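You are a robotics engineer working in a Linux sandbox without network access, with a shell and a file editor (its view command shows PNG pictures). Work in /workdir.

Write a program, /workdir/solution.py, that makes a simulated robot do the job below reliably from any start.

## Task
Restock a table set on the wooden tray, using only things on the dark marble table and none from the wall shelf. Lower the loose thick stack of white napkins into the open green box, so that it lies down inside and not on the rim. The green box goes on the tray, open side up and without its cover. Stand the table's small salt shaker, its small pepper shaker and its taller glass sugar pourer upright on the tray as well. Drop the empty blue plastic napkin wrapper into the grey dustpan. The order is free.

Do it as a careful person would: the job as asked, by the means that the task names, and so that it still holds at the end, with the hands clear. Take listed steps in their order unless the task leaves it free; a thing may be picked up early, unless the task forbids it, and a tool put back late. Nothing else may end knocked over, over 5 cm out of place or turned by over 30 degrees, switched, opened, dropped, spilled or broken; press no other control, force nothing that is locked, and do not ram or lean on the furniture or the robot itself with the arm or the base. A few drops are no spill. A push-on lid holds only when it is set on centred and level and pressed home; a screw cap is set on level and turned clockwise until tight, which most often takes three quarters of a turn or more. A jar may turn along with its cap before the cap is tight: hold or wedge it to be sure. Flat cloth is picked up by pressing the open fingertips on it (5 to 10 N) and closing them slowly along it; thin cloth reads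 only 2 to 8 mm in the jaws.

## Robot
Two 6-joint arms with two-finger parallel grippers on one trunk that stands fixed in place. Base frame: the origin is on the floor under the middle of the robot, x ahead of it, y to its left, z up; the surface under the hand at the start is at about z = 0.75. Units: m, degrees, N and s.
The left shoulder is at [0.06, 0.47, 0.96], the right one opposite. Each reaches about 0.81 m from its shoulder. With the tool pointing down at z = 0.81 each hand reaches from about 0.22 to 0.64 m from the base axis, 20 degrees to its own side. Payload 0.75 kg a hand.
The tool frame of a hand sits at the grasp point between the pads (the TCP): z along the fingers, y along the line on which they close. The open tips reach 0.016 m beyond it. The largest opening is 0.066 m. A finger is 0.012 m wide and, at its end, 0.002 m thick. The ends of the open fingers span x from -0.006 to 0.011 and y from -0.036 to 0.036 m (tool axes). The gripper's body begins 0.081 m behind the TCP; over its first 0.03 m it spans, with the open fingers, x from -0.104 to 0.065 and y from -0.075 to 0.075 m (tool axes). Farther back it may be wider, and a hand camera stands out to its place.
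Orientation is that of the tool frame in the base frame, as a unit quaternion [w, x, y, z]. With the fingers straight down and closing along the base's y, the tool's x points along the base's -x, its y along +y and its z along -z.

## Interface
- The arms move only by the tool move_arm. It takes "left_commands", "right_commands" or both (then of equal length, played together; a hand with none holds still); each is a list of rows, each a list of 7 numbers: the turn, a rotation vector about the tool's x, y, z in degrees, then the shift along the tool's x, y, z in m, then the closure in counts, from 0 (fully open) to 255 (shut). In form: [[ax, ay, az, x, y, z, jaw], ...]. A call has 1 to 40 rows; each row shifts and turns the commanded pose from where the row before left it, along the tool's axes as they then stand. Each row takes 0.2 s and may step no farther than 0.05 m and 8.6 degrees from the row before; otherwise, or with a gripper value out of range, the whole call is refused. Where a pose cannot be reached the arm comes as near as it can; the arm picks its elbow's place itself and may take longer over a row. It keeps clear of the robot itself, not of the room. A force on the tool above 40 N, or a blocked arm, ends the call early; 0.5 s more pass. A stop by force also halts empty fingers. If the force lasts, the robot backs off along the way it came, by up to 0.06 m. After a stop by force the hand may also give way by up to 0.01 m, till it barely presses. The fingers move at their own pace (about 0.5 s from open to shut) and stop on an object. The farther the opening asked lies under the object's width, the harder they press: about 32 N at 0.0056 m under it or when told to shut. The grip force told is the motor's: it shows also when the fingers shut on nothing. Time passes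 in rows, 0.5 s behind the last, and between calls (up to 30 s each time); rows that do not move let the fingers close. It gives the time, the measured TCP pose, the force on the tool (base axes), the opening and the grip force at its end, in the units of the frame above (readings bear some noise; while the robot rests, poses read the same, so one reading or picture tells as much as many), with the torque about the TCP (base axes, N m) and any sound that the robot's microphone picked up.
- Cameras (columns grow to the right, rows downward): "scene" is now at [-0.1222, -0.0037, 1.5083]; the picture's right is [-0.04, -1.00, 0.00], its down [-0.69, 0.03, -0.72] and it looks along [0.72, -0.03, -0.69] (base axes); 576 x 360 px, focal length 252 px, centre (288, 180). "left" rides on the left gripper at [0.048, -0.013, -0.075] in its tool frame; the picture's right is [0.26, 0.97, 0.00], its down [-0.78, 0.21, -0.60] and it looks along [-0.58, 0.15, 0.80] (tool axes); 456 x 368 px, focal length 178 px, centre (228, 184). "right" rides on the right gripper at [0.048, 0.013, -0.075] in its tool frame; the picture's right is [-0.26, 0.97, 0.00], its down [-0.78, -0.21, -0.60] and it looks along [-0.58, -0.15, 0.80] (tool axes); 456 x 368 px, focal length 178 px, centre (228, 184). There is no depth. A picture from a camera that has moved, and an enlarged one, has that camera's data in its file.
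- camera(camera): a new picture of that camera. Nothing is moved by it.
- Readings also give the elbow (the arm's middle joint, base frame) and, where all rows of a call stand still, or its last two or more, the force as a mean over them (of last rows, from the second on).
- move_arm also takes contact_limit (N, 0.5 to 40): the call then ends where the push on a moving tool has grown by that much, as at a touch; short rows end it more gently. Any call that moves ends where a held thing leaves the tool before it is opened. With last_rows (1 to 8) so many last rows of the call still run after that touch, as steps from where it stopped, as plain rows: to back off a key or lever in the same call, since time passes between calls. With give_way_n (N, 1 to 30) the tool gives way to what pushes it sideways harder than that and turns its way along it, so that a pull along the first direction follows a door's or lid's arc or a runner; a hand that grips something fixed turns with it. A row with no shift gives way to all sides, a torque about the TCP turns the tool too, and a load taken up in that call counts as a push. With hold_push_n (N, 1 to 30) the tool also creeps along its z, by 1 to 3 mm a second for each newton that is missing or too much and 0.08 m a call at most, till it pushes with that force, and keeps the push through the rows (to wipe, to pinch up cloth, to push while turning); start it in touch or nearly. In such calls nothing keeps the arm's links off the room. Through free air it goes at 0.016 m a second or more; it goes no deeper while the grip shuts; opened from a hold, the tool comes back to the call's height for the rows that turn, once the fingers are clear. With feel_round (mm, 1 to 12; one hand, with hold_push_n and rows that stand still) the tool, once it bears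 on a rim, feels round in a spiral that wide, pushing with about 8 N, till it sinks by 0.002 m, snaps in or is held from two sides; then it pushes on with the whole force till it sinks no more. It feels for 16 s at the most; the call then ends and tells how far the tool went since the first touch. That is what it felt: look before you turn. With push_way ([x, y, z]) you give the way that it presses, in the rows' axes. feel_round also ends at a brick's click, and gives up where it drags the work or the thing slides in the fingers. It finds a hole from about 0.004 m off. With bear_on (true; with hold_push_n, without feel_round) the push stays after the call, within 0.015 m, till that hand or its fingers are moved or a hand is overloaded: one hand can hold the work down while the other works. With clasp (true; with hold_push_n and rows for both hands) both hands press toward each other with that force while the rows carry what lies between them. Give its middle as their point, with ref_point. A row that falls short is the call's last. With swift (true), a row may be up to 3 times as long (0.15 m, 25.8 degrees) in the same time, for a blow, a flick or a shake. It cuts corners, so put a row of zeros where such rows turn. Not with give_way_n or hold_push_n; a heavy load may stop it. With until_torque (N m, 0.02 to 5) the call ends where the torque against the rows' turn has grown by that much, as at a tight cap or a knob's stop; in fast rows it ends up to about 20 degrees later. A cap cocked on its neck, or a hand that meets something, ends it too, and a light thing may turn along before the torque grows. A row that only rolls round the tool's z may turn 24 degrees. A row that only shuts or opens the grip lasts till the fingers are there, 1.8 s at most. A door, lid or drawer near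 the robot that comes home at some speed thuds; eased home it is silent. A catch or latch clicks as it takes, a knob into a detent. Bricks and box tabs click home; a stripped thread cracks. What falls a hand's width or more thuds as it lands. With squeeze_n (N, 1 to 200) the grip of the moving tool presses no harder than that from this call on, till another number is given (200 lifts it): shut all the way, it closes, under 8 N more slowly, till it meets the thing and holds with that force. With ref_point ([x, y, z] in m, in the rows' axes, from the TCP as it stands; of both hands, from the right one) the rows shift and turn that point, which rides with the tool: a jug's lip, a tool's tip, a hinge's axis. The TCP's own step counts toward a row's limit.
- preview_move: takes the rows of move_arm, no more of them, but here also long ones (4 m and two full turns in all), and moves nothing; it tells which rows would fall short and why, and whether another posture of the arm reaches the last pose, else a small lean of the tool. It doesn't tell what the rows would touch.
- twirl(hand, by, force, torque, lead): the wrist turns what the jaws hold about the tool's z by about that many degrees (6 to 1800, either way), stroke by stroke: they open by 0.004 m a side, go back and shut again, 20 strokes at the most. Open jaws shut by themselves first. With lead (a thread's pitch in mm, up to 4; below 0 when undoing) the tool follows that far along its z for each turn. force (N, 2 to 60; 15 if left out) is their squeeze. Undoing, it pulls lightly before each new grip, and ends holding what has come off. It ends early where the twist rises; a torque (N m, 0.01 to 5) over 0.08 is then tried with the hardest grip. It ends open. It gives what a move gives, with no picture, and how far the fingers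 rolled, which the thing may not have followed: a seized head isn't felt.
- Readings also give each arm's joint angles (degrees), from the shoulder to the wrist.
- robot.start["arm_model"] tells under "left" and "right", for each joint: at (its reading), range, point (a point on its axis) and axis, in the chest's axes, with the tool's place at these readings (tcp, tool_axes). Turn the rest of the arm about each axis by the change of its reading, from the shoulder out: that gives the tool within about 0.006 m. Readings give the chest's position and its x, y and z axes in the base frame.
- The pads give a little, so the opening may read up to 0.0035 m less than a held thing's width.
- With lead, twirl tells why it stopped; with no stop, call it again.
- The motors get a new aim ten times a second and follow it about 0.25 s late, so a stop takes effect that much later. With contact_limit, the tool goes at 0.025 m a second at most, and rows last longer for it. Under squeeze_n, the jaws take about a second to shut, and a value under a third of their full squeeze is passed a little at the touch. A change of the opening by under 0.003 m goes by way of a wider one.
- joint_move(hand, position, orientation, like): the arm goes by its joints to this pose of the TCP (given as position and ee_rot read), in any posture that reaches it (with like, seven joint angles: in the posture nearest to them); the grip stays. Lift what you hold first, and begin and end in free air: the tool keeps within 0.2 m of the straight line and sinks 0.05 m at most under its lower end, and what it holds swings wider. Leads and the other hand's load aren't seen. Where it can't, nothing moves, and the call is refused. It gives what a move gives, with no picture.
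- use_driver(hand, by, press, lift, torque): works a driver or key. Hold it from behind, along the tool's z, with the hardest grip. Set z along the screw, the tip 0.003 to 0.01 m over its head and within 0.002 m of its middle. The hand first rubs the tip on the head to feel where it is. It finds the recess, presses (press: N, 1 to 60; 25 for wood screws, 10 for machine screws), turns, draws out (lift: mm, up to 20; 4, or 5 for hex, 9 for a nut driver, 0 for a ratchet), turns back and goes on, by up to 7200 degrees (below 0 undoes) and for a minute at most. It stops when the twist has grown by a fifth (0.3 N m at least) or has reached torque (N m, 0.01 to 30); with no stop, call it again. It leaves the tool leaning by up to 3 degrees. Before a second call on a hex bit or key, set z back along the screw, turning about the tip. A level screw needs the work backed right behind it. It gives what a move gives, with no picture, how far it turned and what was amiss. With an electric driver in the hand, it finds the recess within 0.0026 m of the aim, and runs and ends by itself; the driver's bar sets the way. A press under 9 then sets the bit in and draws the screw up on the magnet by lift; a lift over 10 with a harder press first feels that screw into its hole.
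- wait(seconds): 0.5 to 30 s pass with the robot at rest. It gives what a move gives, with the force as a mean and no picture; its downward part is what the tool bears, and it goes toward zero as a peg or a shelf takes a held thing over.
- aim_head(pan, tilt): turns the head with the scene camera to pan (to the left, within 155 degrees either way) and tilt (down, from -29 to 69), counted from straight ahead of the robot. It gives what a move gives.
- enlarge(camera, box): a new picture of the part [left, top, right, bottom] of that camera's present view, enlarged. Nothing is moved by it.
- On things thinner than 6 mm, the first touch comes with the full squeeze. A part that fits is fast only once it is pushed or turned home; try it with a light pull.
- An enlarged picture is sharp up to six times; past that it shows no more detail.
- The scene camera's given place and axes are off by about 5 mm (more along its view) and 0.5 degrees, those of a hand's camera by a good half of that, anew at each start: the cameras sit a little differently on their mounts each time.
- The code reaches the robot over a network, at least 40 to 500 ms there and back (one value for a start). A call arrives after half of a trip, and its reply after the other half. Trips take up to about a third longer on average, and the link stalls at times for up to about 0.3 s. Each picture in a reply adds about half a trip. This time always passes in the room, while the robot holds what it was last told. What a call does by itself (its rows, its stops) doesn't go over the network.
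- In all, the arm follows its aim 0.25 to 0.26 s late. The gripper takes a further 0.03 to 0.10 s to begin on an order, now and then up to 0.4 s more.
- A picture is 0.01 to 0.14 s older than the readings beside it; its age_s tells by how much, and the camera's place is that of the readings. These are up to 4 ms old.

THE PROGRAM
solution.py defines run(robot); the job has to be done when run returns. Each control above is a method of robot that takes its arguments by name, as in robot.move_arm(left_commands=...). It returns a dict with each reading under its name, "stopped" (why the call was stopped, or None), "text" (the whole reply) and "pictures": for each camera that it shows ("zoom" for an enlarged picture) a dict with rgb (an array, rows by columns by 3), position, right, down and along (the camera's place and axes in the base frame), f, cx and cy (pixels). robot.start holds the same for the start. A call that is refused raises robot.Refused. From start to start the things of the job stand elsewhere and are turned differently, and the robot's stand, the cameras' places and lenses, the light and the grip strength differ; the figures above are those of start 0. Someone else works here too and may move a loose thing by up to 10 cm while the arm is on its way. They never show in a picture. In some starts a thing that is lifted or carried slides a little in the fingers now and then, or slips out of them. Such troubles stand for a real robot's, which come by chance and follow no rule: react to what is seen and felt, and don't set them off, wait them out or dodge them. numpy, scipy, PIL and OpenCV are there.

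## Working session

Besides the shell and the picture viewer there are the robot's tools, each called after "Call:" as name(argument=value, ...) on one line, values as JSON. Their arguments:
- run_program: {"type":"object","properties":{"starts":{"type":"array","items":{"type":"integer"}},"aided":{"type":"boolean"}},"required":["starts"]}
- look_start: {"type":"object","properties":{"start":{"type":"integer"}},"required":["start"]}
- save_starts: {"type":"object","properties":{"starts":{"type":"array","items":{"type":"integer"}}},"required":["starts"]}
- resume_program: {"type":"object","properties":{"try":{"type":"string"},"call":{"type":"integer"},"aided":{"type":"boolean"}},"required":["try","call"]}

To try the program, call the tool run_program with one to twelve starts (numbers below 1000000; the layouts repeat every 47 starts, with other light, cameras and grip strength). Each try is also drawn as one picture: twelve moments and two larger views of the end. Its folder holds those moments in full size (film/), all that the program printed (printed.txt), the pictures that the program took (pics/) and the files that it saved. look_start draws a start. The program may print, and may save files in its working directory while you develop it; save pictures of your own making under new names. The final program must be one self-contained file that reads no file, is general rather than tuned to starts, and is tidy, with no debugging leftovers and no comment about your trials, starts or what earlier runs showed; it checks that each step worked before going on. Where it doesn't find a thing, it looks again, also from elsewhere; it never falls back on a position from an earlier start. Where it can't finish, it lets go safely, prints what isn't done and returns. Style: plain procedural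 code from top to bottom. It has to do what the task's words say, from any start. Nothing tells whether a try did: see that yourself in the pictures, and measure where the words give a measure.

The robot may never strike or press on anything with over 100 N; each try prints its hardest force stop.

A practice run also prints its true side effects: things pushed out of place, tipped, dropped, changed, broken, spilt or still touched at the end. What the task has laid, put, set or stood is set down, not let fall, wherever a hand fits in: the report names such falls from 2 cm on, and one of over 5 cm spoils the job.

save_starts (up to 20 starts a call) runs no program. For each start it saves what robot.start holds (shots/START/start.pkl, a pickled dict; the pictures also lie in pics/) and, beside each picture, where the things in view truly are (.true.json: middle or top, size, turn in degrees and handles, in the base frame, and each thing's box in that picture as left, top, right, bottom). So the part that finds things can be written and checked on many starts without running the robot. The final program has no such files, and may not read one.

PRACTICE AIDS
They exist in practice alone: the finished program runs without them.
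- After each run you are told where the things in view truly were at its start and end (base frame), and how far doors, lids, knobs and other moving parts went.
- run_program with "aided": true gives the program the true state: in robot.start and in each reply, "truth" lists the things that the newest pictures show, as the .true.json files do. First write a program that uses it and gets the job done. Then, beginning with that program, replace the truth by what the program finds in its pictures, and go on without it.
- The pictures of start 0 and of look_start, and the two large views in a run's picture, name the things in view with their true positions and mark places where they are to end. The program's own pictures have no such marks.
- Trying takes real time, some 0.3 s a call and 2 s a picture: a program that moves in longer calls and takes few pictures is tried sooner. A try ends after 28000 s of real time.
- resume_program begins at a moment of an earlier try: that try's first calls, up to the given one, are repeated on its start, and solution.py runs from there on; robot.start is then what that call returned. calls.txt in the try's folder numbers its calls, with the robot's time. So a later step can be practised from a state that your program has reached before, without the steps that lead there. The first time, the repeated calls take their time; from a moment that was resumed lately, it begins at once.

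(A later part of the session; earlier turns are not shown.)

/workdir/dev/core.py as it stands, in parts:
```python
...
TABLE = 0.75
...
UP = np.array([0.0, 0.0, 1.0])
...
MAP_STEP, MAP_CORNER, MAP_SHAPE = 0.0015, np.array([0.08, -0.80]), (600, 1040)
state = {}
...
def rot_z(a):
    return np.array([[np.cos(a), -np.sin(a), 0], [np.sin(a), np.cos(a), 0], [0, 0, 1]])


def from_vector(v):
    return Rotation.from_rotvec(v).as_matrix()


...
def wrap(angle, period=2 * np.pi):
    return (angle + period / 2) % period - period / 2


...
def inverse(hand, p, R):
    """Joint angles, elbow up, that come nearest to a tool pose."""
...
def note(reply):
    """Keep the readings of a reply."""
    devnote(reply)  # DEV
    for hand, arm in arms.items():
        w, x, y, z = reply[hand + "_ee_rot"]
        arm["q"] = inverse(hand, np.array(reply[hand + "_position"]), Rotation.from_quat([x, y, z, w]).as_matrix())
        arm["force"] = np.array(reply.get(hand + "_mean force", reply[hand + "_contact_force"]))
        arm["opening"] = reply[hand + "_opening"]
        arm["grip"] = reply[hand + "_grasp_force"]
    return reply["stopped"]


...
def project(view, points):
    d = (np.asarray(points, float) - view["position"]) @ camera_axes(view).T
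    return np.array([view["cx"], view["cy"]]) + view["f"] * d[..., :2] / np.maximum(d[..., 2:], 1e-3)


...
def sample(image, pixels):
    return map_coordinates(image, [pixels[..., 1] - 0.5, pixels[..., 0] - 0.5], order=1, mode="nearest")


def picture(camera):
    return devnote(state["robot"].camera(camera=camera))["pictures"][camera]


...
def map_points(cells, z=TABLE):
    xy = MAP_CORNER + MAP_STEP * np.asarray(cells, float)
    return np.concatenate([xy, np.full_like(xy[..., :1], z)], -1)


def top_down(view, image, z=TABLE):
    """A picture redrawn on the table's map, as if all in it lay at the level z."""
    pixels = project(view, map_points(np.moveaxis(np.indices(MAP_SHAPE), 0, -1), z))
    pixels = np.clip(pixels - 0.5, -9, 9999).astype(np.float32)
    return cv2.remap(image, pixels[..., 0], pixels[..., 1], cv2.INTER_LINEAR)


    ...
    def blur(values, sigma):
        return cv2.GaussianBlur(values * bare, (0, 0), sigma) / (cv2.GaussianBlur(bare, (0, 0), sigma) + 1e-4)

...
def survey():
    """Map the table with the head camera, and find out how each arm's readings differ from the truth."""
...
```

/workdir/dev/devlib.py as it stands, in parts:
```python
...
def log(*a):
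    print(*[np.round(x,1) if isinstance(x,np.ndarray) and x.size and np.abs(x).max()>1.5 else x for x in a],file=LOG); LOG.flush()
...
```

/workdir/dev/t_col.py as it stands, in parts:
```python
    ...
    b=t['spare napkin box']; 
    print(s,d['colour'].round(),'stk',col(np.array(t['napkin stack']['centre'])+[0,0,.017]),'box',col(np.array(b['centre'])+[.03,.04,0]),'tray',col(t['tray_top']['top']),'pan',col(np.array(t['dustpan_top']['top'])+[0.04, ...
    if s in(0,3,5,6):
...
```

View /workdir/dev/g.png

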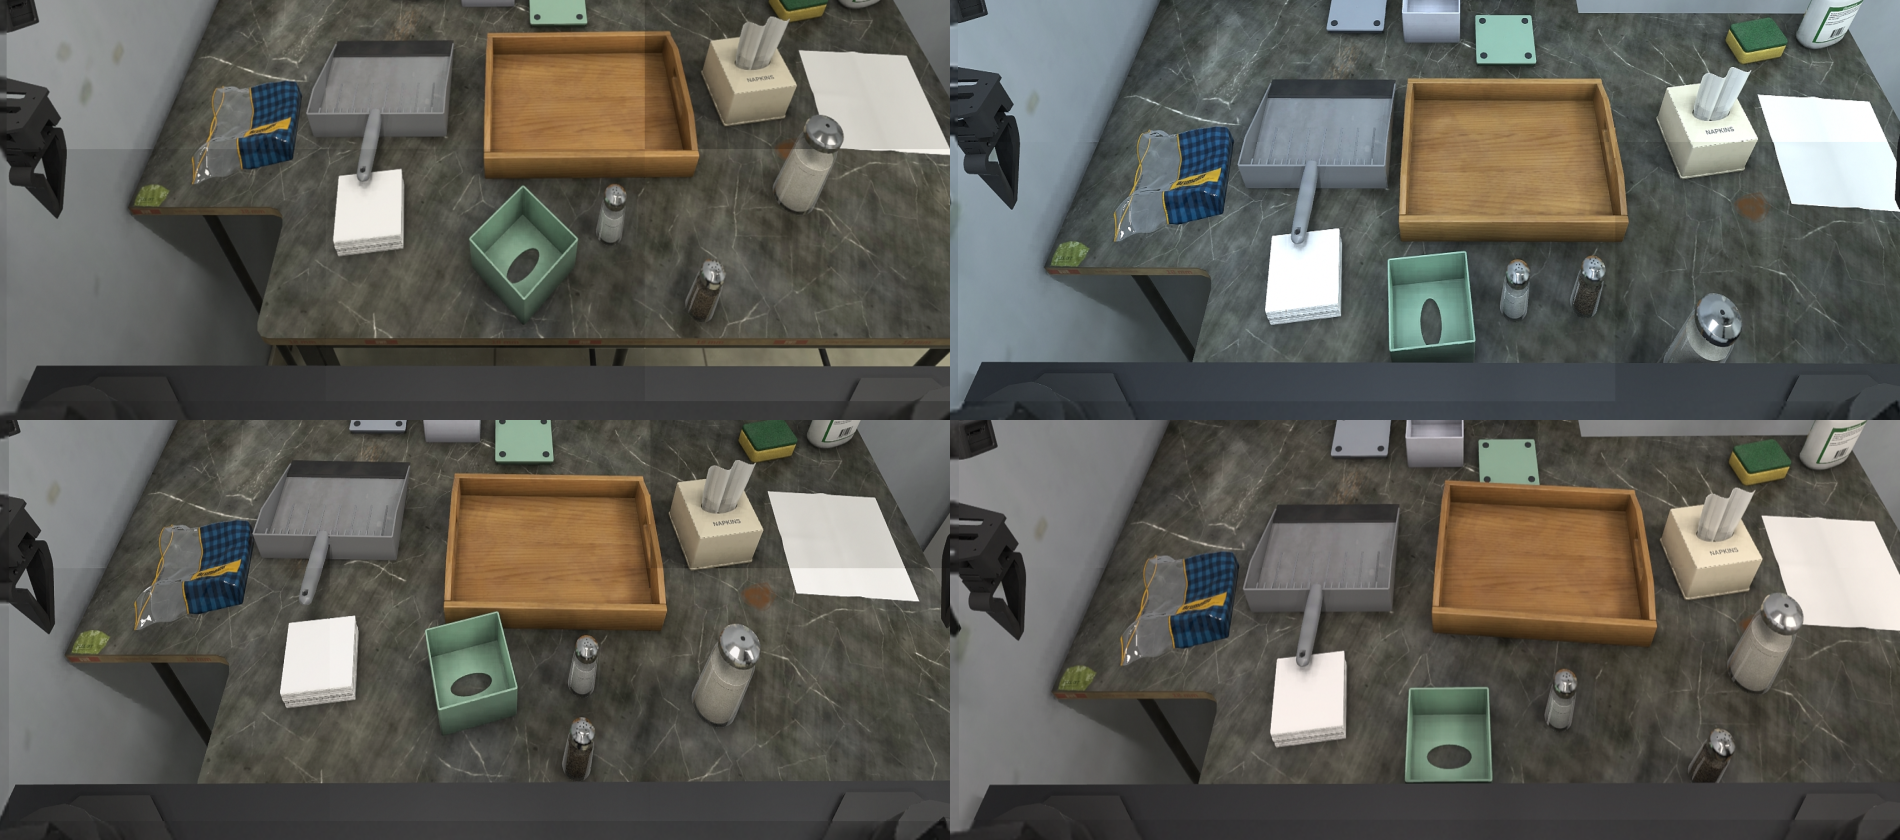

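```bash
cd /workdir; cat > dev/t_top.py <<'E'
import sys,pickle; sys.path.insert(0,'dev')
from core import *
def top(v,c,z,hx,hy,k=2):
    xx,yy=np.meshgrid(np.arange(hx*k,-hx*k,-1)/k/1000,np.arange(hy*k,-hy*k,-1)/k/1000,indexing='ij')
    P=np.stack([xx+c[0],yy+c[1],xx*0+z],-1); px=(project(v,P)-.5).astype('f4'); im=cv2.remap(v['rgb'],px[...,0],px[...,1],cv2.INTER_CUBIC)[...,::-1].copy()
    for x in range(-hx//20*20,hx,20):
        cv2.putText(im,str(x),(0,(hx-x)*k+4),0,.4,(0,255,255))
        for y in range(-hy//20*20,hy,20): cv2.circle(im,((hy-y)*k,(hx-x)*k),2 if x*y==0 else 1,(0,0,255),-1)
    cv2.putText(im,f'z={z}',(60,14),0,.5,(0,255,255)); return im
if __name__=='__main__':
    d=pickle.load(open(f'runs/011_start8/survey.pkl','rb')); v=d['view']; t=d['truth']
    d2=pickle.load(open(f'runs/007_start21/data.pkl','rb')); print(d2.keys() if isinstance(d2,dict) else len(d2))
    a=[top(v,t['dustpan_top']['top'],z,230,150) for z in(.75,.80)]+[top(v,t['napkin wrapper']['centre'],.775,230,150)]
    cv2.imwrite('dev/g.png',np.hstack(a))
E
python3 dev/t_top.py
```

```text
dict_keys(['start', 'scene', 'tiles', 'views', 'truth', 'truth2'])
```

View /workdir/dev/g.png

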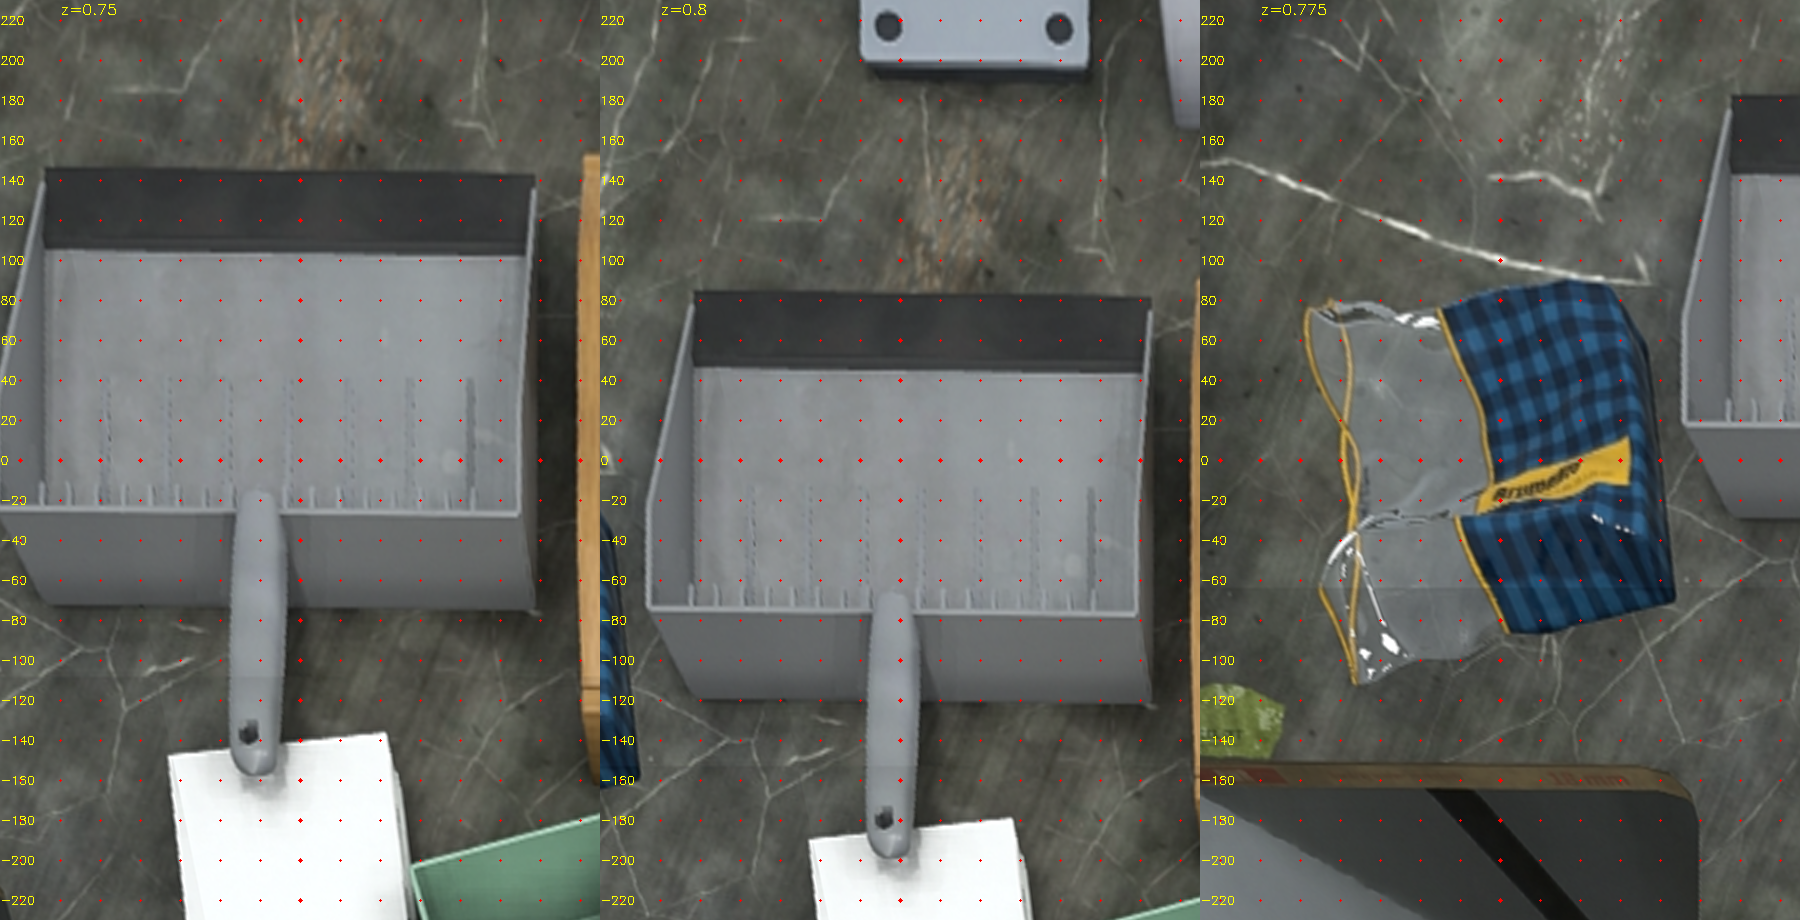

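```bash
cd /workdir; cat > dev/see.py <<'E'


# ------------------------------------------------------------ finding things
def cuboid(length, width, low, high, ahead=0.0):
    return np.array([[ahead + x * length / 2, y * width / 2, z] for x in (-1, 1) for y in (-1, 1) for z in (low, high)])


def ramp(values, low, high):
    return np.clip((values - low) / (high - low), 0, 1)


# Corners of each thing's outline about the middle of its foot, and the turn after which it looks the same.
BLOCKS = {
    "stack": (cuboid(0.103, 0.103, 0, 0.034), np.pi / 2),
    "box": (cuboid(0.116, 0.116, 0, 0.06), np.pi / 2),
    "tray": (np.r_[cuboid(0.26, 0.36, 0, 0.045), cuboid(0.08, 0.36, 0, 0.062)], np.pi),
    "dustpan": (np.r_[cuboid(0.173, 0.245, 0, 0.004, 0.0035), cuboid(0.05, 0.245, 0, 0.05, -0.058)], 2 * np.pi),
}
# Cap radius, foot and top of the cap's band, radius and top of the filling, radius of the foot, and height.
JARS = {
    "pourer": (0.027, 0.1125, 0.1245, 0.0275, 0.082, 0.034, 0.135),
    "salt": (0.0163, 0.067, 0.080, 0.0165, 0.050, 0.021, 0.088),
    "pepper": (0.0163, 0.067, 0.080, 0.0165, 0.050, 0.021, 0.088),
}


def colours(view):
    """A picture's red, green and blue as multiples of the marble's."""
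    if "colours" not in view:
        smooth = cv2.GaussianBlur(view["rgb"].astype(np.float32), (0, 0), 0.8)
        view["colours"] = np.moveaxis((smooth + 4) / (view.get("table", state["table colour"]) + 4), -1, 0).astype(np.float32)
    return view["colours"]


def tint(view, name):
    """How much each pixel has the colour of a thing, from 0 to 1."""
    r, g, b = colours(view)
    if name == "stack":
        return ramp(np.minimum(r, b), 1.3, 2.1)
    if name == "box":
        return ramp(g / r, 1.06, 1.2) * ramp(g / b, 0.92, 1.0)
    if name == "tray":
        return ramp(r / b, 1.2, 1.8)
    if name == "dustpan":
        return ramp(b / r, 1.03, 1.09) * ramp(g, 0.7, 1.0) * ramp(g, 2.7, 2.3) * ramp(b / r, 1.4, 1.25)
    if name == "wrapper":
        return ramp(b / r, 1.3, 1.7)
    return ramp(r / b, 1.5, 2.0) * ramp(r, 1.2, 1.6) * ramp(r / g, 1.0, 1.1)


def in_sight(view, pixels):
    height, width = view["rgb"].shape[:2]
    inside = np.all((pixels > 1) & (pixels < [width - 1, height - 1]), -1)
    if "hidden" in view:
        u, v = np.moveaxis(np.where(inside[..., None], pixels, 0).astype(int), -1, 0)
        inside &= ~view["hidden"][v, u]
    return inside


def outline(view, corners, p, R, count=90):
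    """Points of a convex thing that lie on its outline in a picture, and the outward directions there."""
    pixels = project(view, p + corners @ R.T)
    ring = cv2.convexHull(pixels.astype(np.float32), returnPoints=False)[:, 0]
    a, b = ring, np.roll(ring, -1)
    ends = np.r_[0, np.cumsum(np.linalg.norm(corners[b] - corners[a], axis=1))]
    s = (np.arange(count) + 0.5) / count * ends[-1]
    k = np.searchsorted(ends, s) - 1
    points = corners[a[k]] + (corners[b[k]] - corners[a[k]]) * ((s - ends[k]) / np.diff(ends)[k])[:, None]
    along = pixels[b[k]] - pixels[a[k]]
    return points, along[:, ::-1] * [1, -1] / np.linalg.norm(along, axis=1, keepdims=True)


def fit_outline(looks, corners, p, R, spread, reach=0.03):
    """Move a thing, within about `spread` (shift, turn), till its outline meets the edges in some tinted pictures.

    Returns its place, its axes and the share of its outline that lies on an edge."""
    def posed(x):
        return p + x[:3] * spread[:3], from_vector(x[3:] * spread[3:]) @ R

    def gaps(x):
        at, axes = posed(x)
        return np.concatenate([np.sum((project(view, at + points @ axes.T) - edge) * way, 1)
                               for view, points, edge, way in matches])

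    x = np.zeros(6)
    for search in (reach, reach * 0.6, reach * 0.3, 0.006, 0.005):
        at, axes = posed(x)
        matches, visible = [], 0
        for view, image in looks:
            points, out = outline(view, corners, at, axes)
            scale = view["f"] / np.linalg.norm(at + points @ axes.T - view["position"], axis=1, keepdims=True)
            pixels = project(view, at + points @ axes.T)
            probes = pixels[:, None] + (np.linspace(-1.3, 1.3, 53) * search * scale)[..., None] * out[:, None]
            sums = np.cumsum(sample(image, probes), 1)
            steps = (2 * sums[:, 6:-6] - sums[:, :-12] - sums[:, 12:]) / 6
            seen = in_sight(view, probes)
            steps *= seen[:, :-12] & seen[:, 6:-6] & seen[:, 12:]
            best = (steps * (1 - 0.3 * np.linspace(-1, 1, 41) ** 2)).argmax(1)
            good = steps[np.arange(len(best)), best] > 0.3
            edge = (probes[np.arange(len(best)), best + 6] + probes[np.arange(len(best)), best + 7]) / 2
            matches.append((view, points[good], edge[good], (out / scale)[good]))
            visible += max(in_sight(view, pixels).sum(), len(best) / 2)
        x = least_squares(lambda x: np.r_[gaps(x) / (search / 4), x * 0.5], x, loss="cauchy", max_nfev=15).x
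    return *posed(x), np.sum(np.abs(gaps(x)) < 0.0025) / visible


def blobs(view, image, z, width):
    """The patches of a tinted picture that are at least so wide on the map, each as its points at the level z."""
    flat = cv2.blur(top_down(view, image, z), (3, 3)) > 0.5
    disc = cv2.getStructuringElement(cv2.MORPH_ELLIPSE, (int(width / MAP_STEP) | 1,) * 2)
    count, labels = cv2.connectedComponents(cv2.morphologyEx(flat.astype(np.uint8), cv2.MORPH_OPEN, disc))
    return [map_points(np.argwhere(labels == k), z) for k in range(1, count)]


def find_block(view, name):
    """The place and turn of the stack, box, tray or dustpan as it lies on the table, or None."""
    corners, period = BLOCKS[name]
    image = tint(view, name)
    area = np.prod(np.ptp(corners, axis=0)[:2])
    best = {"score": 0.55}
    for patch in blobs(view, image, TABLE + corners[:, 2].max() / 2, 0.03):
        if 0.3 < len(patch) * MAP_STEP**2 / area < 2.6:
            for yaw in np.arange(0, period, np.pi / 6):
                p, R, score = fit_outline([(view, image)], corners, np.r_[patch.mean(0)[:2], TABLE], rot_z(yaw),
                                          np.array([0.1, 0.1, 0, 0, 0, 1]))
                if score > best["score"]:
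                    best = {"p": p, "yaw": wrap(np.arctan2(R[1, 0], R[0, 0]), period), "score": score}
    return best if "p" in best else None


def find_wrapper(view):
    """The middle of the wrapper, and the heading from its blue end to its yellow-edged mouth."""
    patches = blobs(view, tint(view, "wrapper"), TABLE + 0.025, 0.012)
    if not patches:
        return None
    middle = max(patches, key=len).mean(0)
    blue = np.concatenate([patch for patch in patches if np.linalg.norm(patch.mean(0) - middle) < 0.13])
    if len(blue) * MAP_STEP**2 < 0.003:
        return None
    yellow = map_points(np.argwhere(top_down(view, tint(view, "yellow"), TABLE + 0.025) > 0.5))
    yellow = yellow[np.linalg.norm((yellow - blue.mean(0))[:, :2], axis=1) < 0.15]
    moments = cv2.moments(cv2.convexHull(np.r_[blue, yellow][:, :2].astype(np.float32)))
    p = np.array([moments["m10"] / moments["m00"], moments["m01"] / moments["m00"], TABLE])
    return {"p": p, "yaw": np.arctan2(*(p - blue.mean(0))[1::-1]), "score": 1}


def jar_score(view, name, places, gap):
    """How well a shaker or the pourer, standing at each of some places, explains a picture."""
    cap, low, high, fill, level, _, _ = JARS[name]
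    away = (places - view["position"]) * [1, 1, 0]
    away /= np.linalg.norm(away, axis=1, keepdims=True)
    across = np.cross(UP, away)
    if "light" not in view:
        view["light"] = np.log(colours(view).mean(0))

    def light(radius, degrees, z):
        radius, angle, z = np.broadcast_arrays(radius, np.radians(degrees), z)
        points = places[:, None] + (radius * np.cos(angle))[:, None] * away[:, None] \
            + (radius * np.sin(angle))[:, None] * across[:, None] + z[:, None] * UP
        pixels = project(view, points)
        return sample(view["light"], pixels), in_sight(view, pixels)

    def step(inner, outer):
        return np.clip((inner[0] - outer[0]) / 0.3, -1, 1) * inner[1] * outer[1]

    far, near = np.linspace(-90, 90, 13), np.linspace(110, 250, 9)
    sides, heights = np.repeat([95, -95], 5), np.tile(np.linspace(0.008, level - 0.008, 5), 2)
    sign = -1 if name == "pepper" else 1
    rim = np.abs(step(light(cap - gap, far, high), light(cap + gap, far, high))).mean(1)
    band = step(light(cap - 0.004, near, high + 0.002), light(cap, near, (low + high) / 2)).mean(1)
    under = np.abs(step(light(cap - gap, near, low), light(cap + gap, near, low))).mean(1)
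    flanks = sign * step(light(fill - gap, sides, heights), light(fill + gap, sides, heights)).mean(1)
    foot = step(light(fill - gap, near, 0.006), light(fill + gap, near, 0.006)).mean(1)
    top, seen = light(cap * 0.55, np.arange(0, 360, 45), high + 0.005)
    body, body_seen = light(fill, np.repeat([140, 180, 220], 3), np.tile([0.25, 0.55, 0.85], 3) * level)
    shine = (ramp(top, 0.1, 0.5) * ramp(top, 1.2, 0.9) * seen).mean(1)
    filling = ramp(sign * body, 0, 0.3) * ramp(body, 1.0, 0.8)
    parts = np.array([rim, band, under, flanks, foot, shine, (filling * body_seen).mean(1)])
    if len(places) == 1:  # DEV
        return parts[:, 0]  # DEV
    return np.array([2, 1, 1, 1.5, 0.5, 2, 2]) @ parts / 10


def find_jar(view, name, low, high, z=TABLE):
    """The likeliest place of a shaker or the pourer between two corners of the table."""
    def grid(low, high, step):
        xy = np.mgrid[low[0]:high[0]:step, low[1]:high[1]:step].reshape(2, -1).T
        return np.c_[xy, np.full(len(xy), z)]

    places = grid(low, high, 0.004)
    scores = jar_score(view, name, places, 0.003)
    found = []
    for _ in range(3):
        p = places[scores.argmax()]
        scores[np.linalg.norm(places - p, axis=1) < 0.02] = 0
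        fine = grid(p - 0.005, p + 0.005, 0.0005)
        close = jar_score(view, name, fine, 0.0015)
        found.append({"p": fine[close.argmax()], "yaw": 0, "score": close.max()})
    return sorted(found, key=lambda f: -f["score"])
E
cat > dev/t_see.py <<'E'
import sys,pickle,time,glob
exec(open('dev/core.py').read()+open('dev/see.py').read())
np.set_printoptions(precision=2,suppress=True,linewidth=220)
NAME={'stack':'napkin stack','box':'spare napkin box','tray':'tray_top','dustpan':'dustpan_top','wrapper':'napkin wrapper','pourer':'sugar pourer','salt':'salt shaker','pepper':'pepper shaker'}
def true(t,n):
    e=t[NAME[n]]; return np.array(e.get('centre',e.get('top'))),np.radians(e.get('yaw',7 if n=='stack' else 90)+(90 if n=='tray' else 0))
def one(f):
    d=pickle.load(open(f,'rb')); v=d['view']; t=d['truth']; state['table colour']=d['colour']; o=f.split('/')[1]+' '; t0=time.time()
    for n in('stack','box','tray','dustpan','wrapper'):
        r=find_wrapper(v) if n=='wrapper' else find_block(v,n); c,y=true(t,n)
        o+=f"{n[:3]} "+('None' if r is None else f"{((r['p']-c)[:2]*1000).round(0)}{np.degrees(wrap(r['yaw']-y,BLOCKS.get(n,(0,7))[1])):.0f}/{r['score']:.2f}")+' '
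    o+=f"{time.time()-t0:.1f}s\n      "; t0=time.time()
    for n in JARS:
        r=find_jar(v,n,(.15,-.6),(.56,.2)); c,y=true(t,n)
        o+=f"{n} {((r[0]['p']-c)[:2]*1000).round(0)} {r[0]['score']:.2f}/{r[1]['score']:.2f} {(jar_score(v,n,r[0]['p'][None],.0015)*10).round().astype(int)} "
    return o+f"{time.time()-t0:.1f}s"
if __name__=='__main__':
    from multiprocessing import Pool
    for o in Pool(4).map(one,sorted(glob.glob('runs/*/survey.pkl'))): print(o)
E
nproc; python3 dev/t_see.py
```

```text
2
011_start0 sta [ -6. -11.]-1/0.97 box [-4. -9.]-0/1.00 tra [ -6. -11.]0/0.90 dus [ -9. -12.]2/0.63 wra [-31. -22.]22/1.00 2.4s
      pourer [ -3. -13.] 0.79/0.50 [10  9  8  4  3  8 10] salt [-6. -9.] 0.90/0.63 [10 10 10  6  8  9  9] pepper [-8. -6.] 0.79/0.57 [ 9 10  6 10 -4  9  7] 0.7s
011_start1 sta [-14.   2.]-0/0.99 box [-12.   3.]0/0.99 tra None dus None wra [-36.  -1.]17/1.00 5.5s
      pourer [-18.  10.] 0.75/0.57 [ 6 10  6  5  3  9 10] salt [-16.   5.] 0.81/0.65 [ 7 10  9  7  8  9  7] pepper [-18.   9.] 0.88/0.52 [10 10  5 10  3  9 10] 1.9s
011_start2 sta [4. 0.]-0/0.97 box [ 6. -2.]0/1.00 tra [ 9. -0.]1/0.74 dus [7. 5.]1/0.79 wra [-14.   1.]14/1.00 5.6s
      pourer [ 9. -6.] 0.75/0.51 [ 9  9  9  0  2  9 10] salt [ 8. -3.] 0.90/0.64 [10 10 10  6  7 10  9] pepper [ 5. -3.] 0.86/0.64 [ 9 10  8 10 -4  9 10] 2.0s
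011_start3 sta [-1. -3.]-1/0.96 box [10. -1.]-1/0.67 tra [-1. -1.]-0/0.72 dus [-3.  4.]-1/0.63 wra [-19.  -5.]14/1.00 4.5s
      pourer [-1.  1.] 0.58/0.54 [ 9 10 10  1  0  8  1] salt [-2. -1.] 0.84/0.64 [10 10 10  4  7 10  8] pepper [-1.  0.] 0.83/0.56 [ 9 10  5  8 -2  9 10] 1.5s
011_start4 sta [1. 4.]-1/0.96 box [-1.  2.]-1/0.84 tra [-4.  0.]-0/0.98 dus [3. 7.]-1/0.67 wra [-13.   5.]14/1.00 2.8s
      pourer [-7.  1.] 0.82/0.48 [ 9  9  9  6  2  8 10] salt [-7.  3.] 0.84/0.69 [10  9  6  7  8  8  9] pepper [-7.  3.] 0.82/0.66 [ 9  9  6  8  2  8 10] 2.0s
011_start5 sta [-1. 10.]-0/1.00 box [-1.  8.]1/1.00 tra [-2.  9.]0/0.91 dus [-1. 12.]-0/0.84 wra [-21.  11.]15/1.00 1.9s
      pourer [-1.  5.] 0.80/0.53 [ 8  9  9  3  2  9 10] salt [-2.  8.] 0.89/0.66 [10 10 10  5  7 10  9] pepper [-1.  7.] 0.89/0.59 [ 9  9  9 10 -4 10 10] 2.0s
011_start6 sta [ -5. -12.]-0/0.96 box [-4. -9.]1/0.60 tra [-5. -8.]0/0.67 dus None wra [-29. -17.]16/1.00 3.0s
      pourer [-1. -7.] 0.80/0.53 [ 9  9  9  3  2  9 10] salt [-4. -6.] 0.84/0.73 [10 10 10  4  5  9  9] pepper [-2. -7.] 0.88/0.60 [10 10  7 10 -2  9 10] 0.7s
011_start7 sta [1. 0.]-1/0.97 box [2. 1.]-1/1.00 tra [1. 2.]-0/0.98 dus [0. 7.]-1/0.70 wra [-17.  -2.]16/1.00 4.4s
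      pourer [-2.  2.] 0.81/0.54 [ 7 10  6  6  5 10 10] salt [-1.  2.] 0.81/0.69 [ 9 10 10  3  7 10  8] pepper [-4.  3.] 0.77/0.60 [10 10  6  5 -5  9 10] 1.0s
011_start8 sta [8. 6.]-1/0.86 box [6. 4.]-0/0.99 tra [6. 3.]-1/0.93 dus [11. 11.]-1/0.72 wra [-7.  6.]15/1.00 3.6s
      pourer [1. 3.] 0.78/0.52 [10  7  8  4  2  9 10] salt [3. 3.] 0.84/0.69 [ 9 10 10  5  8 10  8] pepper [-1.  5.] 0.84/0.54 [ 9 10  4 10 -3  8 10] 1.2s
011_start9 sta [ 4. -1.]-1/0.97 box [ 3. -2.]0/0.97 tra [ 3. -4.]-0/0.96 dus [5. 3.]-0/0.76 wra [-13.  -1.]14/1.00 3.1s
      pourer [ 1. -7.] 0.81/0.54 [ 8 10  8  5  2  9 10] salt [ 1. -3.] 0.88/0.67 [ 9 10 10  7  6 10  8] pepper [ 0. -2.] 0.87/0.58 [ 9 10  7 10 -2  9 10] 0.7s
```

```bash
cd /workdir; cat > dev/t_mask.py <<'E'
import sys,pickle,time,glob
exec(open('dev/t_see.py').read().split("def one")[0])
ims=[]
for s in sys.argv[1:]:
    d=pickle.load(open(glob.glob(f'runs/*_start{s}/survey.pkl')[-1],'rb')); v=d['view']; t=d['truth']; state['table colour']=d['colour']
    im=np.zeros(v['rgb'].shape,'f4')
    for n,c in (('stack',(255,255,255)),('box',(0,200,0)),('tray',(0,110,200)),('dustpan',(200,120,160)),('wrapper',(255,60,0)),('yellow',(0,200,200))): im+=tint(v,n)[...,None]*c
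    im=np.clip(im,0,255).astype('u1')
    for n in BLOCKS:
        c,y=true(t,n); c[2]=TABLE; pts,_=outline(v,BLOCKS[n][0],c,rot_z(y))
        for u in project(v,c+pts@rot_z(y).T): cv2.circle(im,tuple(u.astype(int)),2,(0,0,255),-1)
    c=project(v,[[x,y,TABLE] for x in (0.15, 0.88) for y in (-0.35, 0.6)]); a=np.maximum(c.min(0),0).astype(int); b=c.max(0).astype(int)
    ims.append(cv2.resize(im[a[1]:b[1],a[0]:b[0]],(950,560),interpolation=cv2.INTER_AREA))
cv2.imwrite('dev/g.png',np.vstack([np.hstack(ims[:2]),np.hstack(ims[2:])]))
E
python3 dev/t_mask.py 1 6 3 0
```

```text
(no output)
```

View /workdir/dev/g.png

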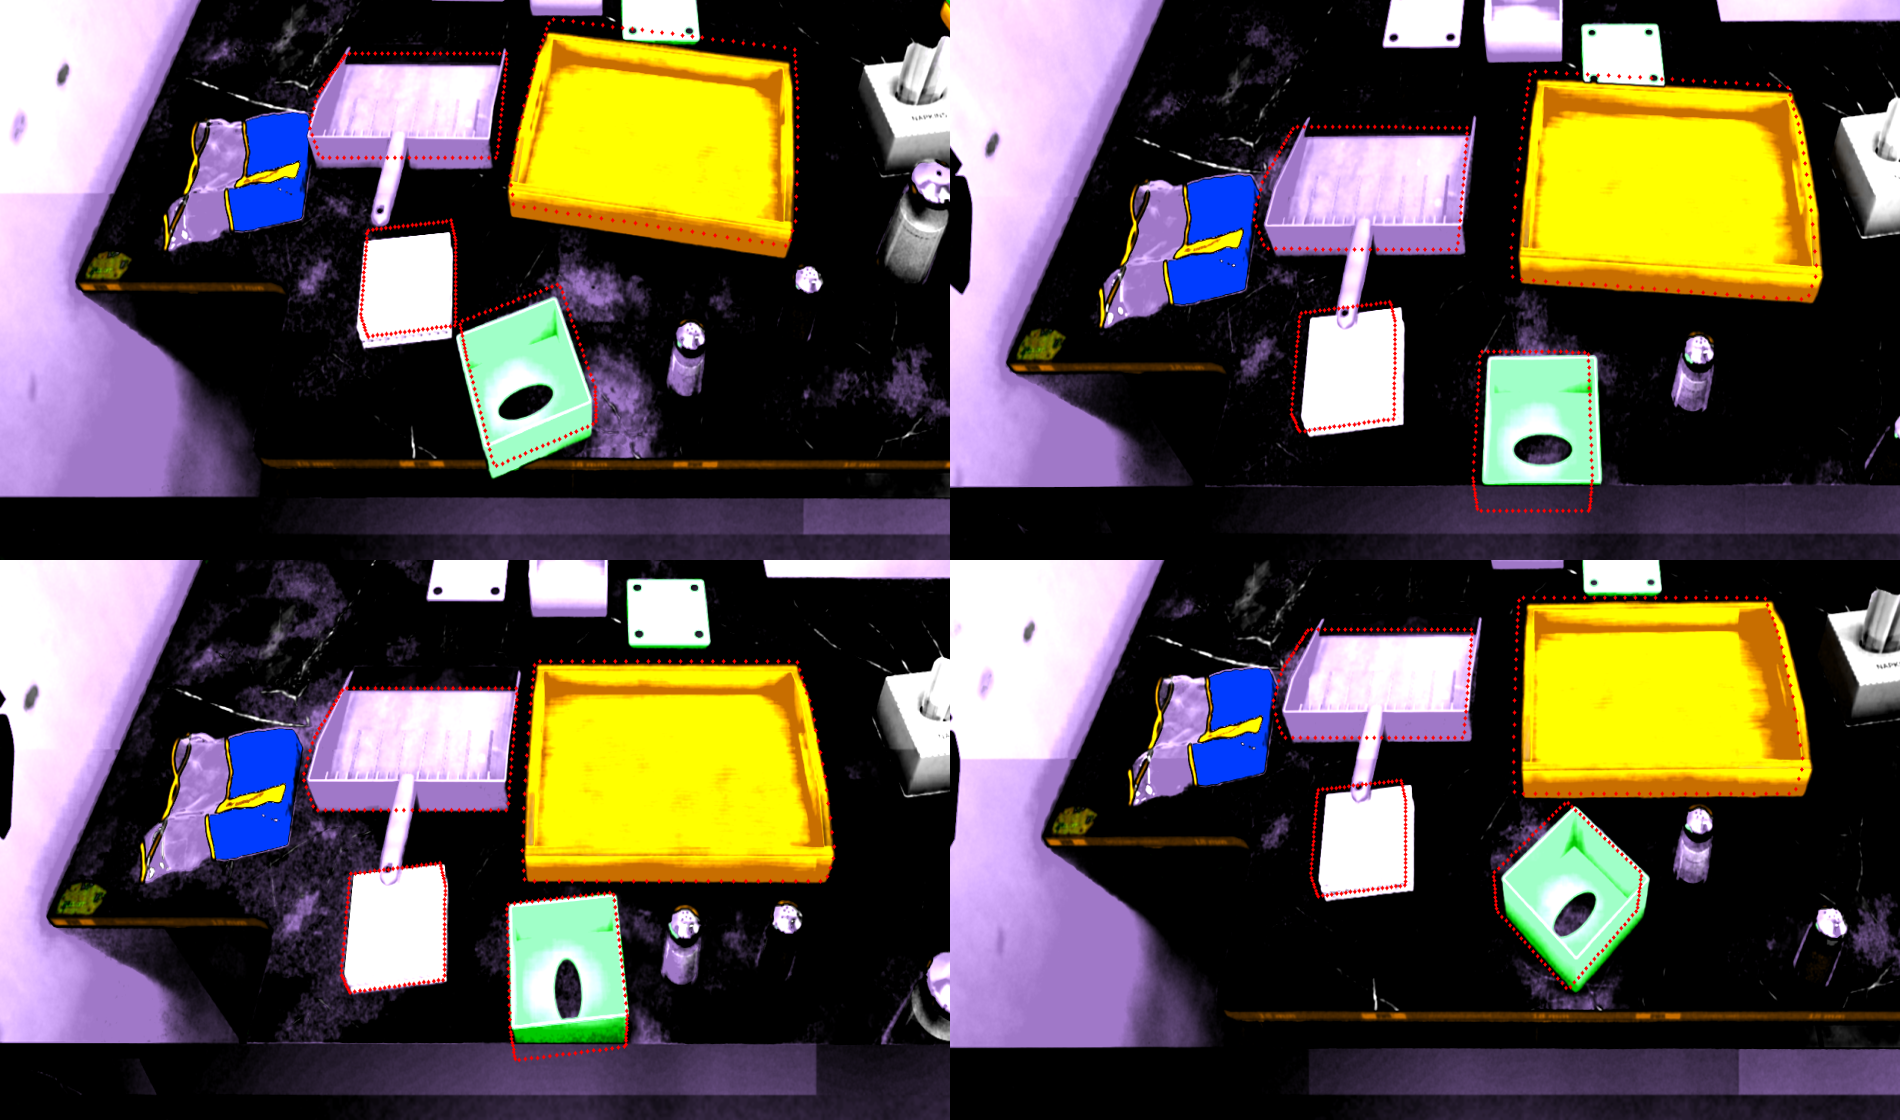

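```bash
cd /workdir; cat > dev/t_tray.py <<'E'
exec(open('dev/t_see.py').read().split("def one")[0])
D=[pickle.load(open(f,'rb')) for f in sorted(glob.glob('runs/*/survey.pkl'))]
def go(n,sh):
    o=[]
    for d in D:
        v=d['view']; state['table colour']=d['colour']; c,y=true(d['truth'],n); c[2]=TABLE
        if 'T'+n not in v: v['T'+n]=tint(v,n)
        p,R,s=fit_outline([(v,v['T'+n])],sh,c,rot_z(y),np.array([.1,.1,.015,0,0,1])); o.append([s,(p[2]-TABLE)*1000])
    o=np.array(o); return o
for h in(.038,.042,.046):
    o=go('tray',np.r_[cuboid(0.26, 0.36, 0, h), cuboid(0.08, 0.36, 0, 0.062)]); print('tray',h,o.mean(0),o[:,1].round())
for n in('box','stack'): o=go(n,BLOCKS[n][0]); print(n,o.mean(0),o[:,1].round())
for L,h,k in((.173,.05,.05),(.173,.05,.01),(.168,.05,.01),(.168,.05,.03),(.163,.05,.03)):
    o=go('dustpan',np.r_[cuboid(L, 0.245, 0, 0.004, L/2-.083), cuboid(k, 0.245, 0, h, k/2-0.083)]); print('pan',L,h,k,o.mean(0),o[:,1].round())
E
python3 dev/t_tray.py
```

```text
tray 0.038 [0.91 4.54] [ 7. -5. 15. -0.  3.  6. -3.  4.  8. 11.]
tray 0.042 [0.96 0.35] [  2. -10.  11.  -5.   0.   1.  -7.  -0.   6.   7.]
tray 0.046 [ 0.92 -3.84] [ -3. -15.   6.  -9.  -5.  -3.  -8.  -6.   1.   2.]
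box [0.91 1.36] [-3. -9.  6.  5.  1.  1.  9. -4.  6.  2.]
stack [0.96 0.41] [-2. -8.  7. -4.  5.  4. -7. -1.  5.  5.]
pan 0.173 0.05 0.05 [  0.79 -13.37] [-20. -25.  -7. -16.  -8.  -3. -27. -17.  -2.  -8.]
pan 0.173 0.05 0.01 [  0.72 -10.64] [-18. -15.  -1. -16.  -7.  -6. -27. -11.  -1.  -5.]
pan 0.168 0.05 0.01 [0.72 6.24] [-1. -3. 13.  3. 16. 10. -9.  4. 16. 12.]
pan 0.168 0.05 0.03 [0.71 5.72] [-2. -4. 12.  4. 17.  8. -9.  4. 16. 11.]
pan 0.163 0.05 0.03 [0.6  7.15] [ -5.  15.   1. -11.  37.  27.  13. -10.   3.   1.]
```

```bash
cd /workdir; cat > dev/t_deck.py <<'E'
exec(open('dev/t_see.py').read().split("def one")[0])
ims=[]
for f in sorted(glob.glob('runs/*/survey.pkl')):
    d=pickle.load(open(f,'rb')); v=d['view']
    xx,yy=np.meshgrid(np.arange(.28,.14,-.001),np.arange(.3,-.6,-.001),indexing='ij')
    px=(project(v,np.stack([xx,yy,xx*0+TABLE],-1))-.5).astype('f4'); im=cv2.remap(v['rgb'],px[...,0],px[...,1],1)[...,::-1].copy()
    for x in (260,240,220,200,180): cv2.putText(im,str(x),(12,280-x+4),0,.35,(0,255,255)); im[280-x,::10]=(0,0,255)
    cv2.putText(im,str(v['position']),(60,130),0,.5,(0,255,255)); ims.append(im)
cv2.imwrite('dev/g.png',np.hstack([np.vstack(ims[:5]),np.vstack(ims[5:10])]))
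E
python3 dev/t_deck.py
```

```text
(no output)
```

View /workdir/dev/g.png

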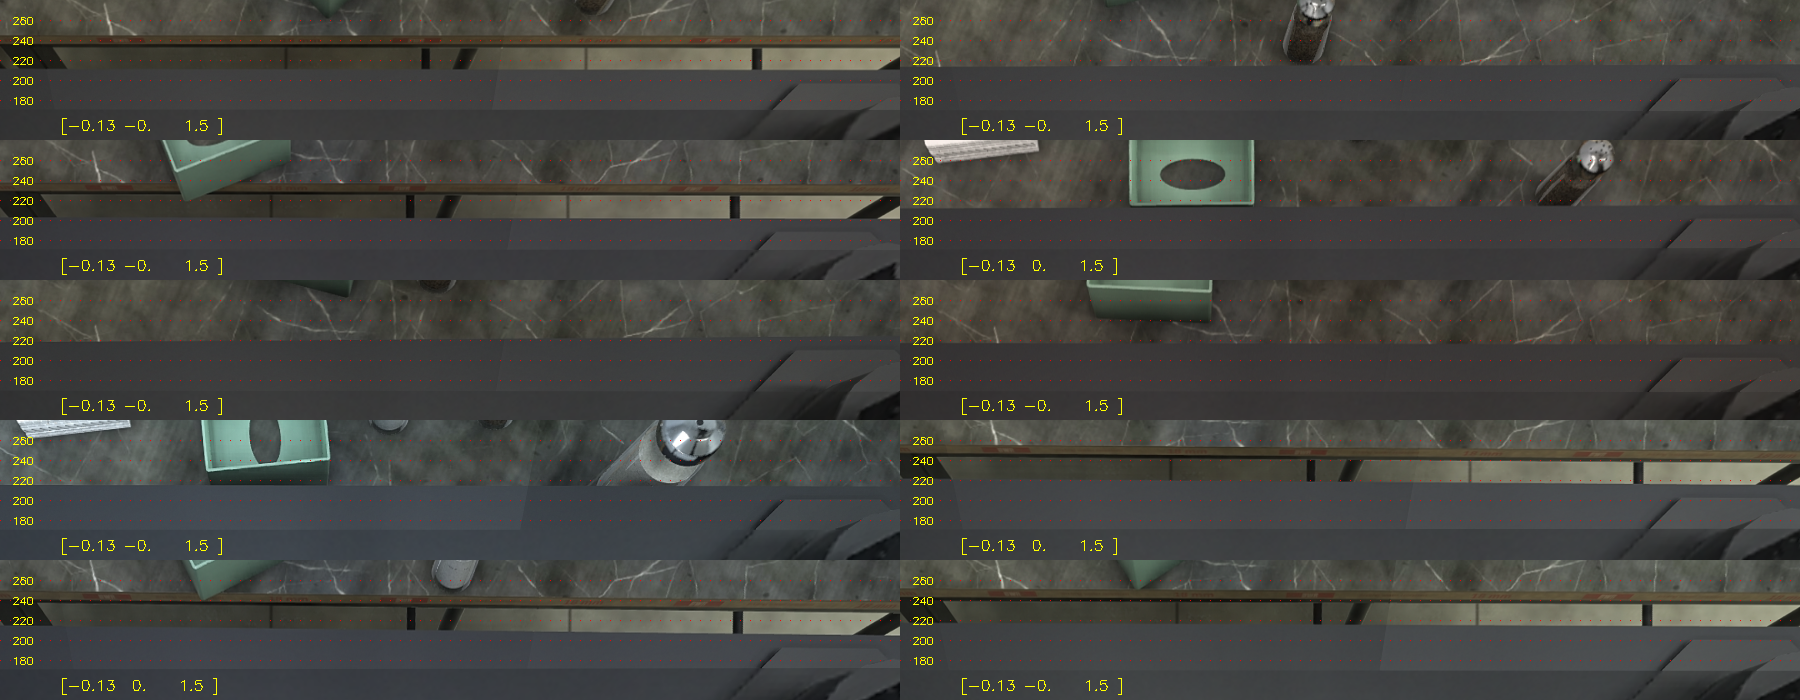

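```bash
cd /workdir; python3 - <<'E'
import pickle
s=pickle.load(open('shots/0/start.pkl','rb'))
for h in('left','right'):
    m=s['arm_model'][h]
    print(h,{k:(v if k!='joints' else None) for k,v in m.items()} if isinstance(m,dict) else m)
    for j in m['joints']: print(j)
print(s['right_joint angles'],s['right_position'],s['right_ee_rot'])
import sys; sys.path.insert(0,'dev')
from core import *
w,x,y,z=s['right_ee_rot']; print(np.degrees(inverse('right',np.array(s['right_position']),Rotation.from_quat([x,y,z,w]).as_matrix())))
E
```

```text
left {'at': [51.05, 12.89, 0.0, 84.63, 0.02, 83.11, 51.0], 'range': [[-175.0, 175.0], [-104.0, 70.0], [0.0, 0.0], [2.0, 178.0], [-175.0, 175.0], [-105.0, 126.0], [-175.0, 175.0]], 'point': [[0.06, 0.47, -0.048], [0.06, 0.47, 0.0], [0.06, 0.47, 0.0], [0.1386, 0.3728, 0.2792], [0.2632, 0.2186, 0.253], [0.3255, 0.1415, 0.2399], [0.3248, 0.1424, 0.1352]], 'axis': [[0.0, 0.0, -1.0], [0.7777, 0.6286, 0.0], [0.0, 0.0, 0.0], [0.7777, 0.6286, 0.0], [-0.6232, 0.7711, 0.1309], [0.7777, 0.6286, -0.0004], [0.0072, -0.0083, 0.9999]], 'slides': [False, False, False, False, False, False, False], 'tcp': [0.3242, 0.1431, 0.0402], 'tool_axes': [[-1.0, 0.0001, 0.0064], [0.0001, 1.0, 0.0083], [-0.0064, 0.0083, -0.9999]]}Traceback (most recent call last):
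  File "<stdin>", line 6, in <module>
KeyError: 'joints'
```

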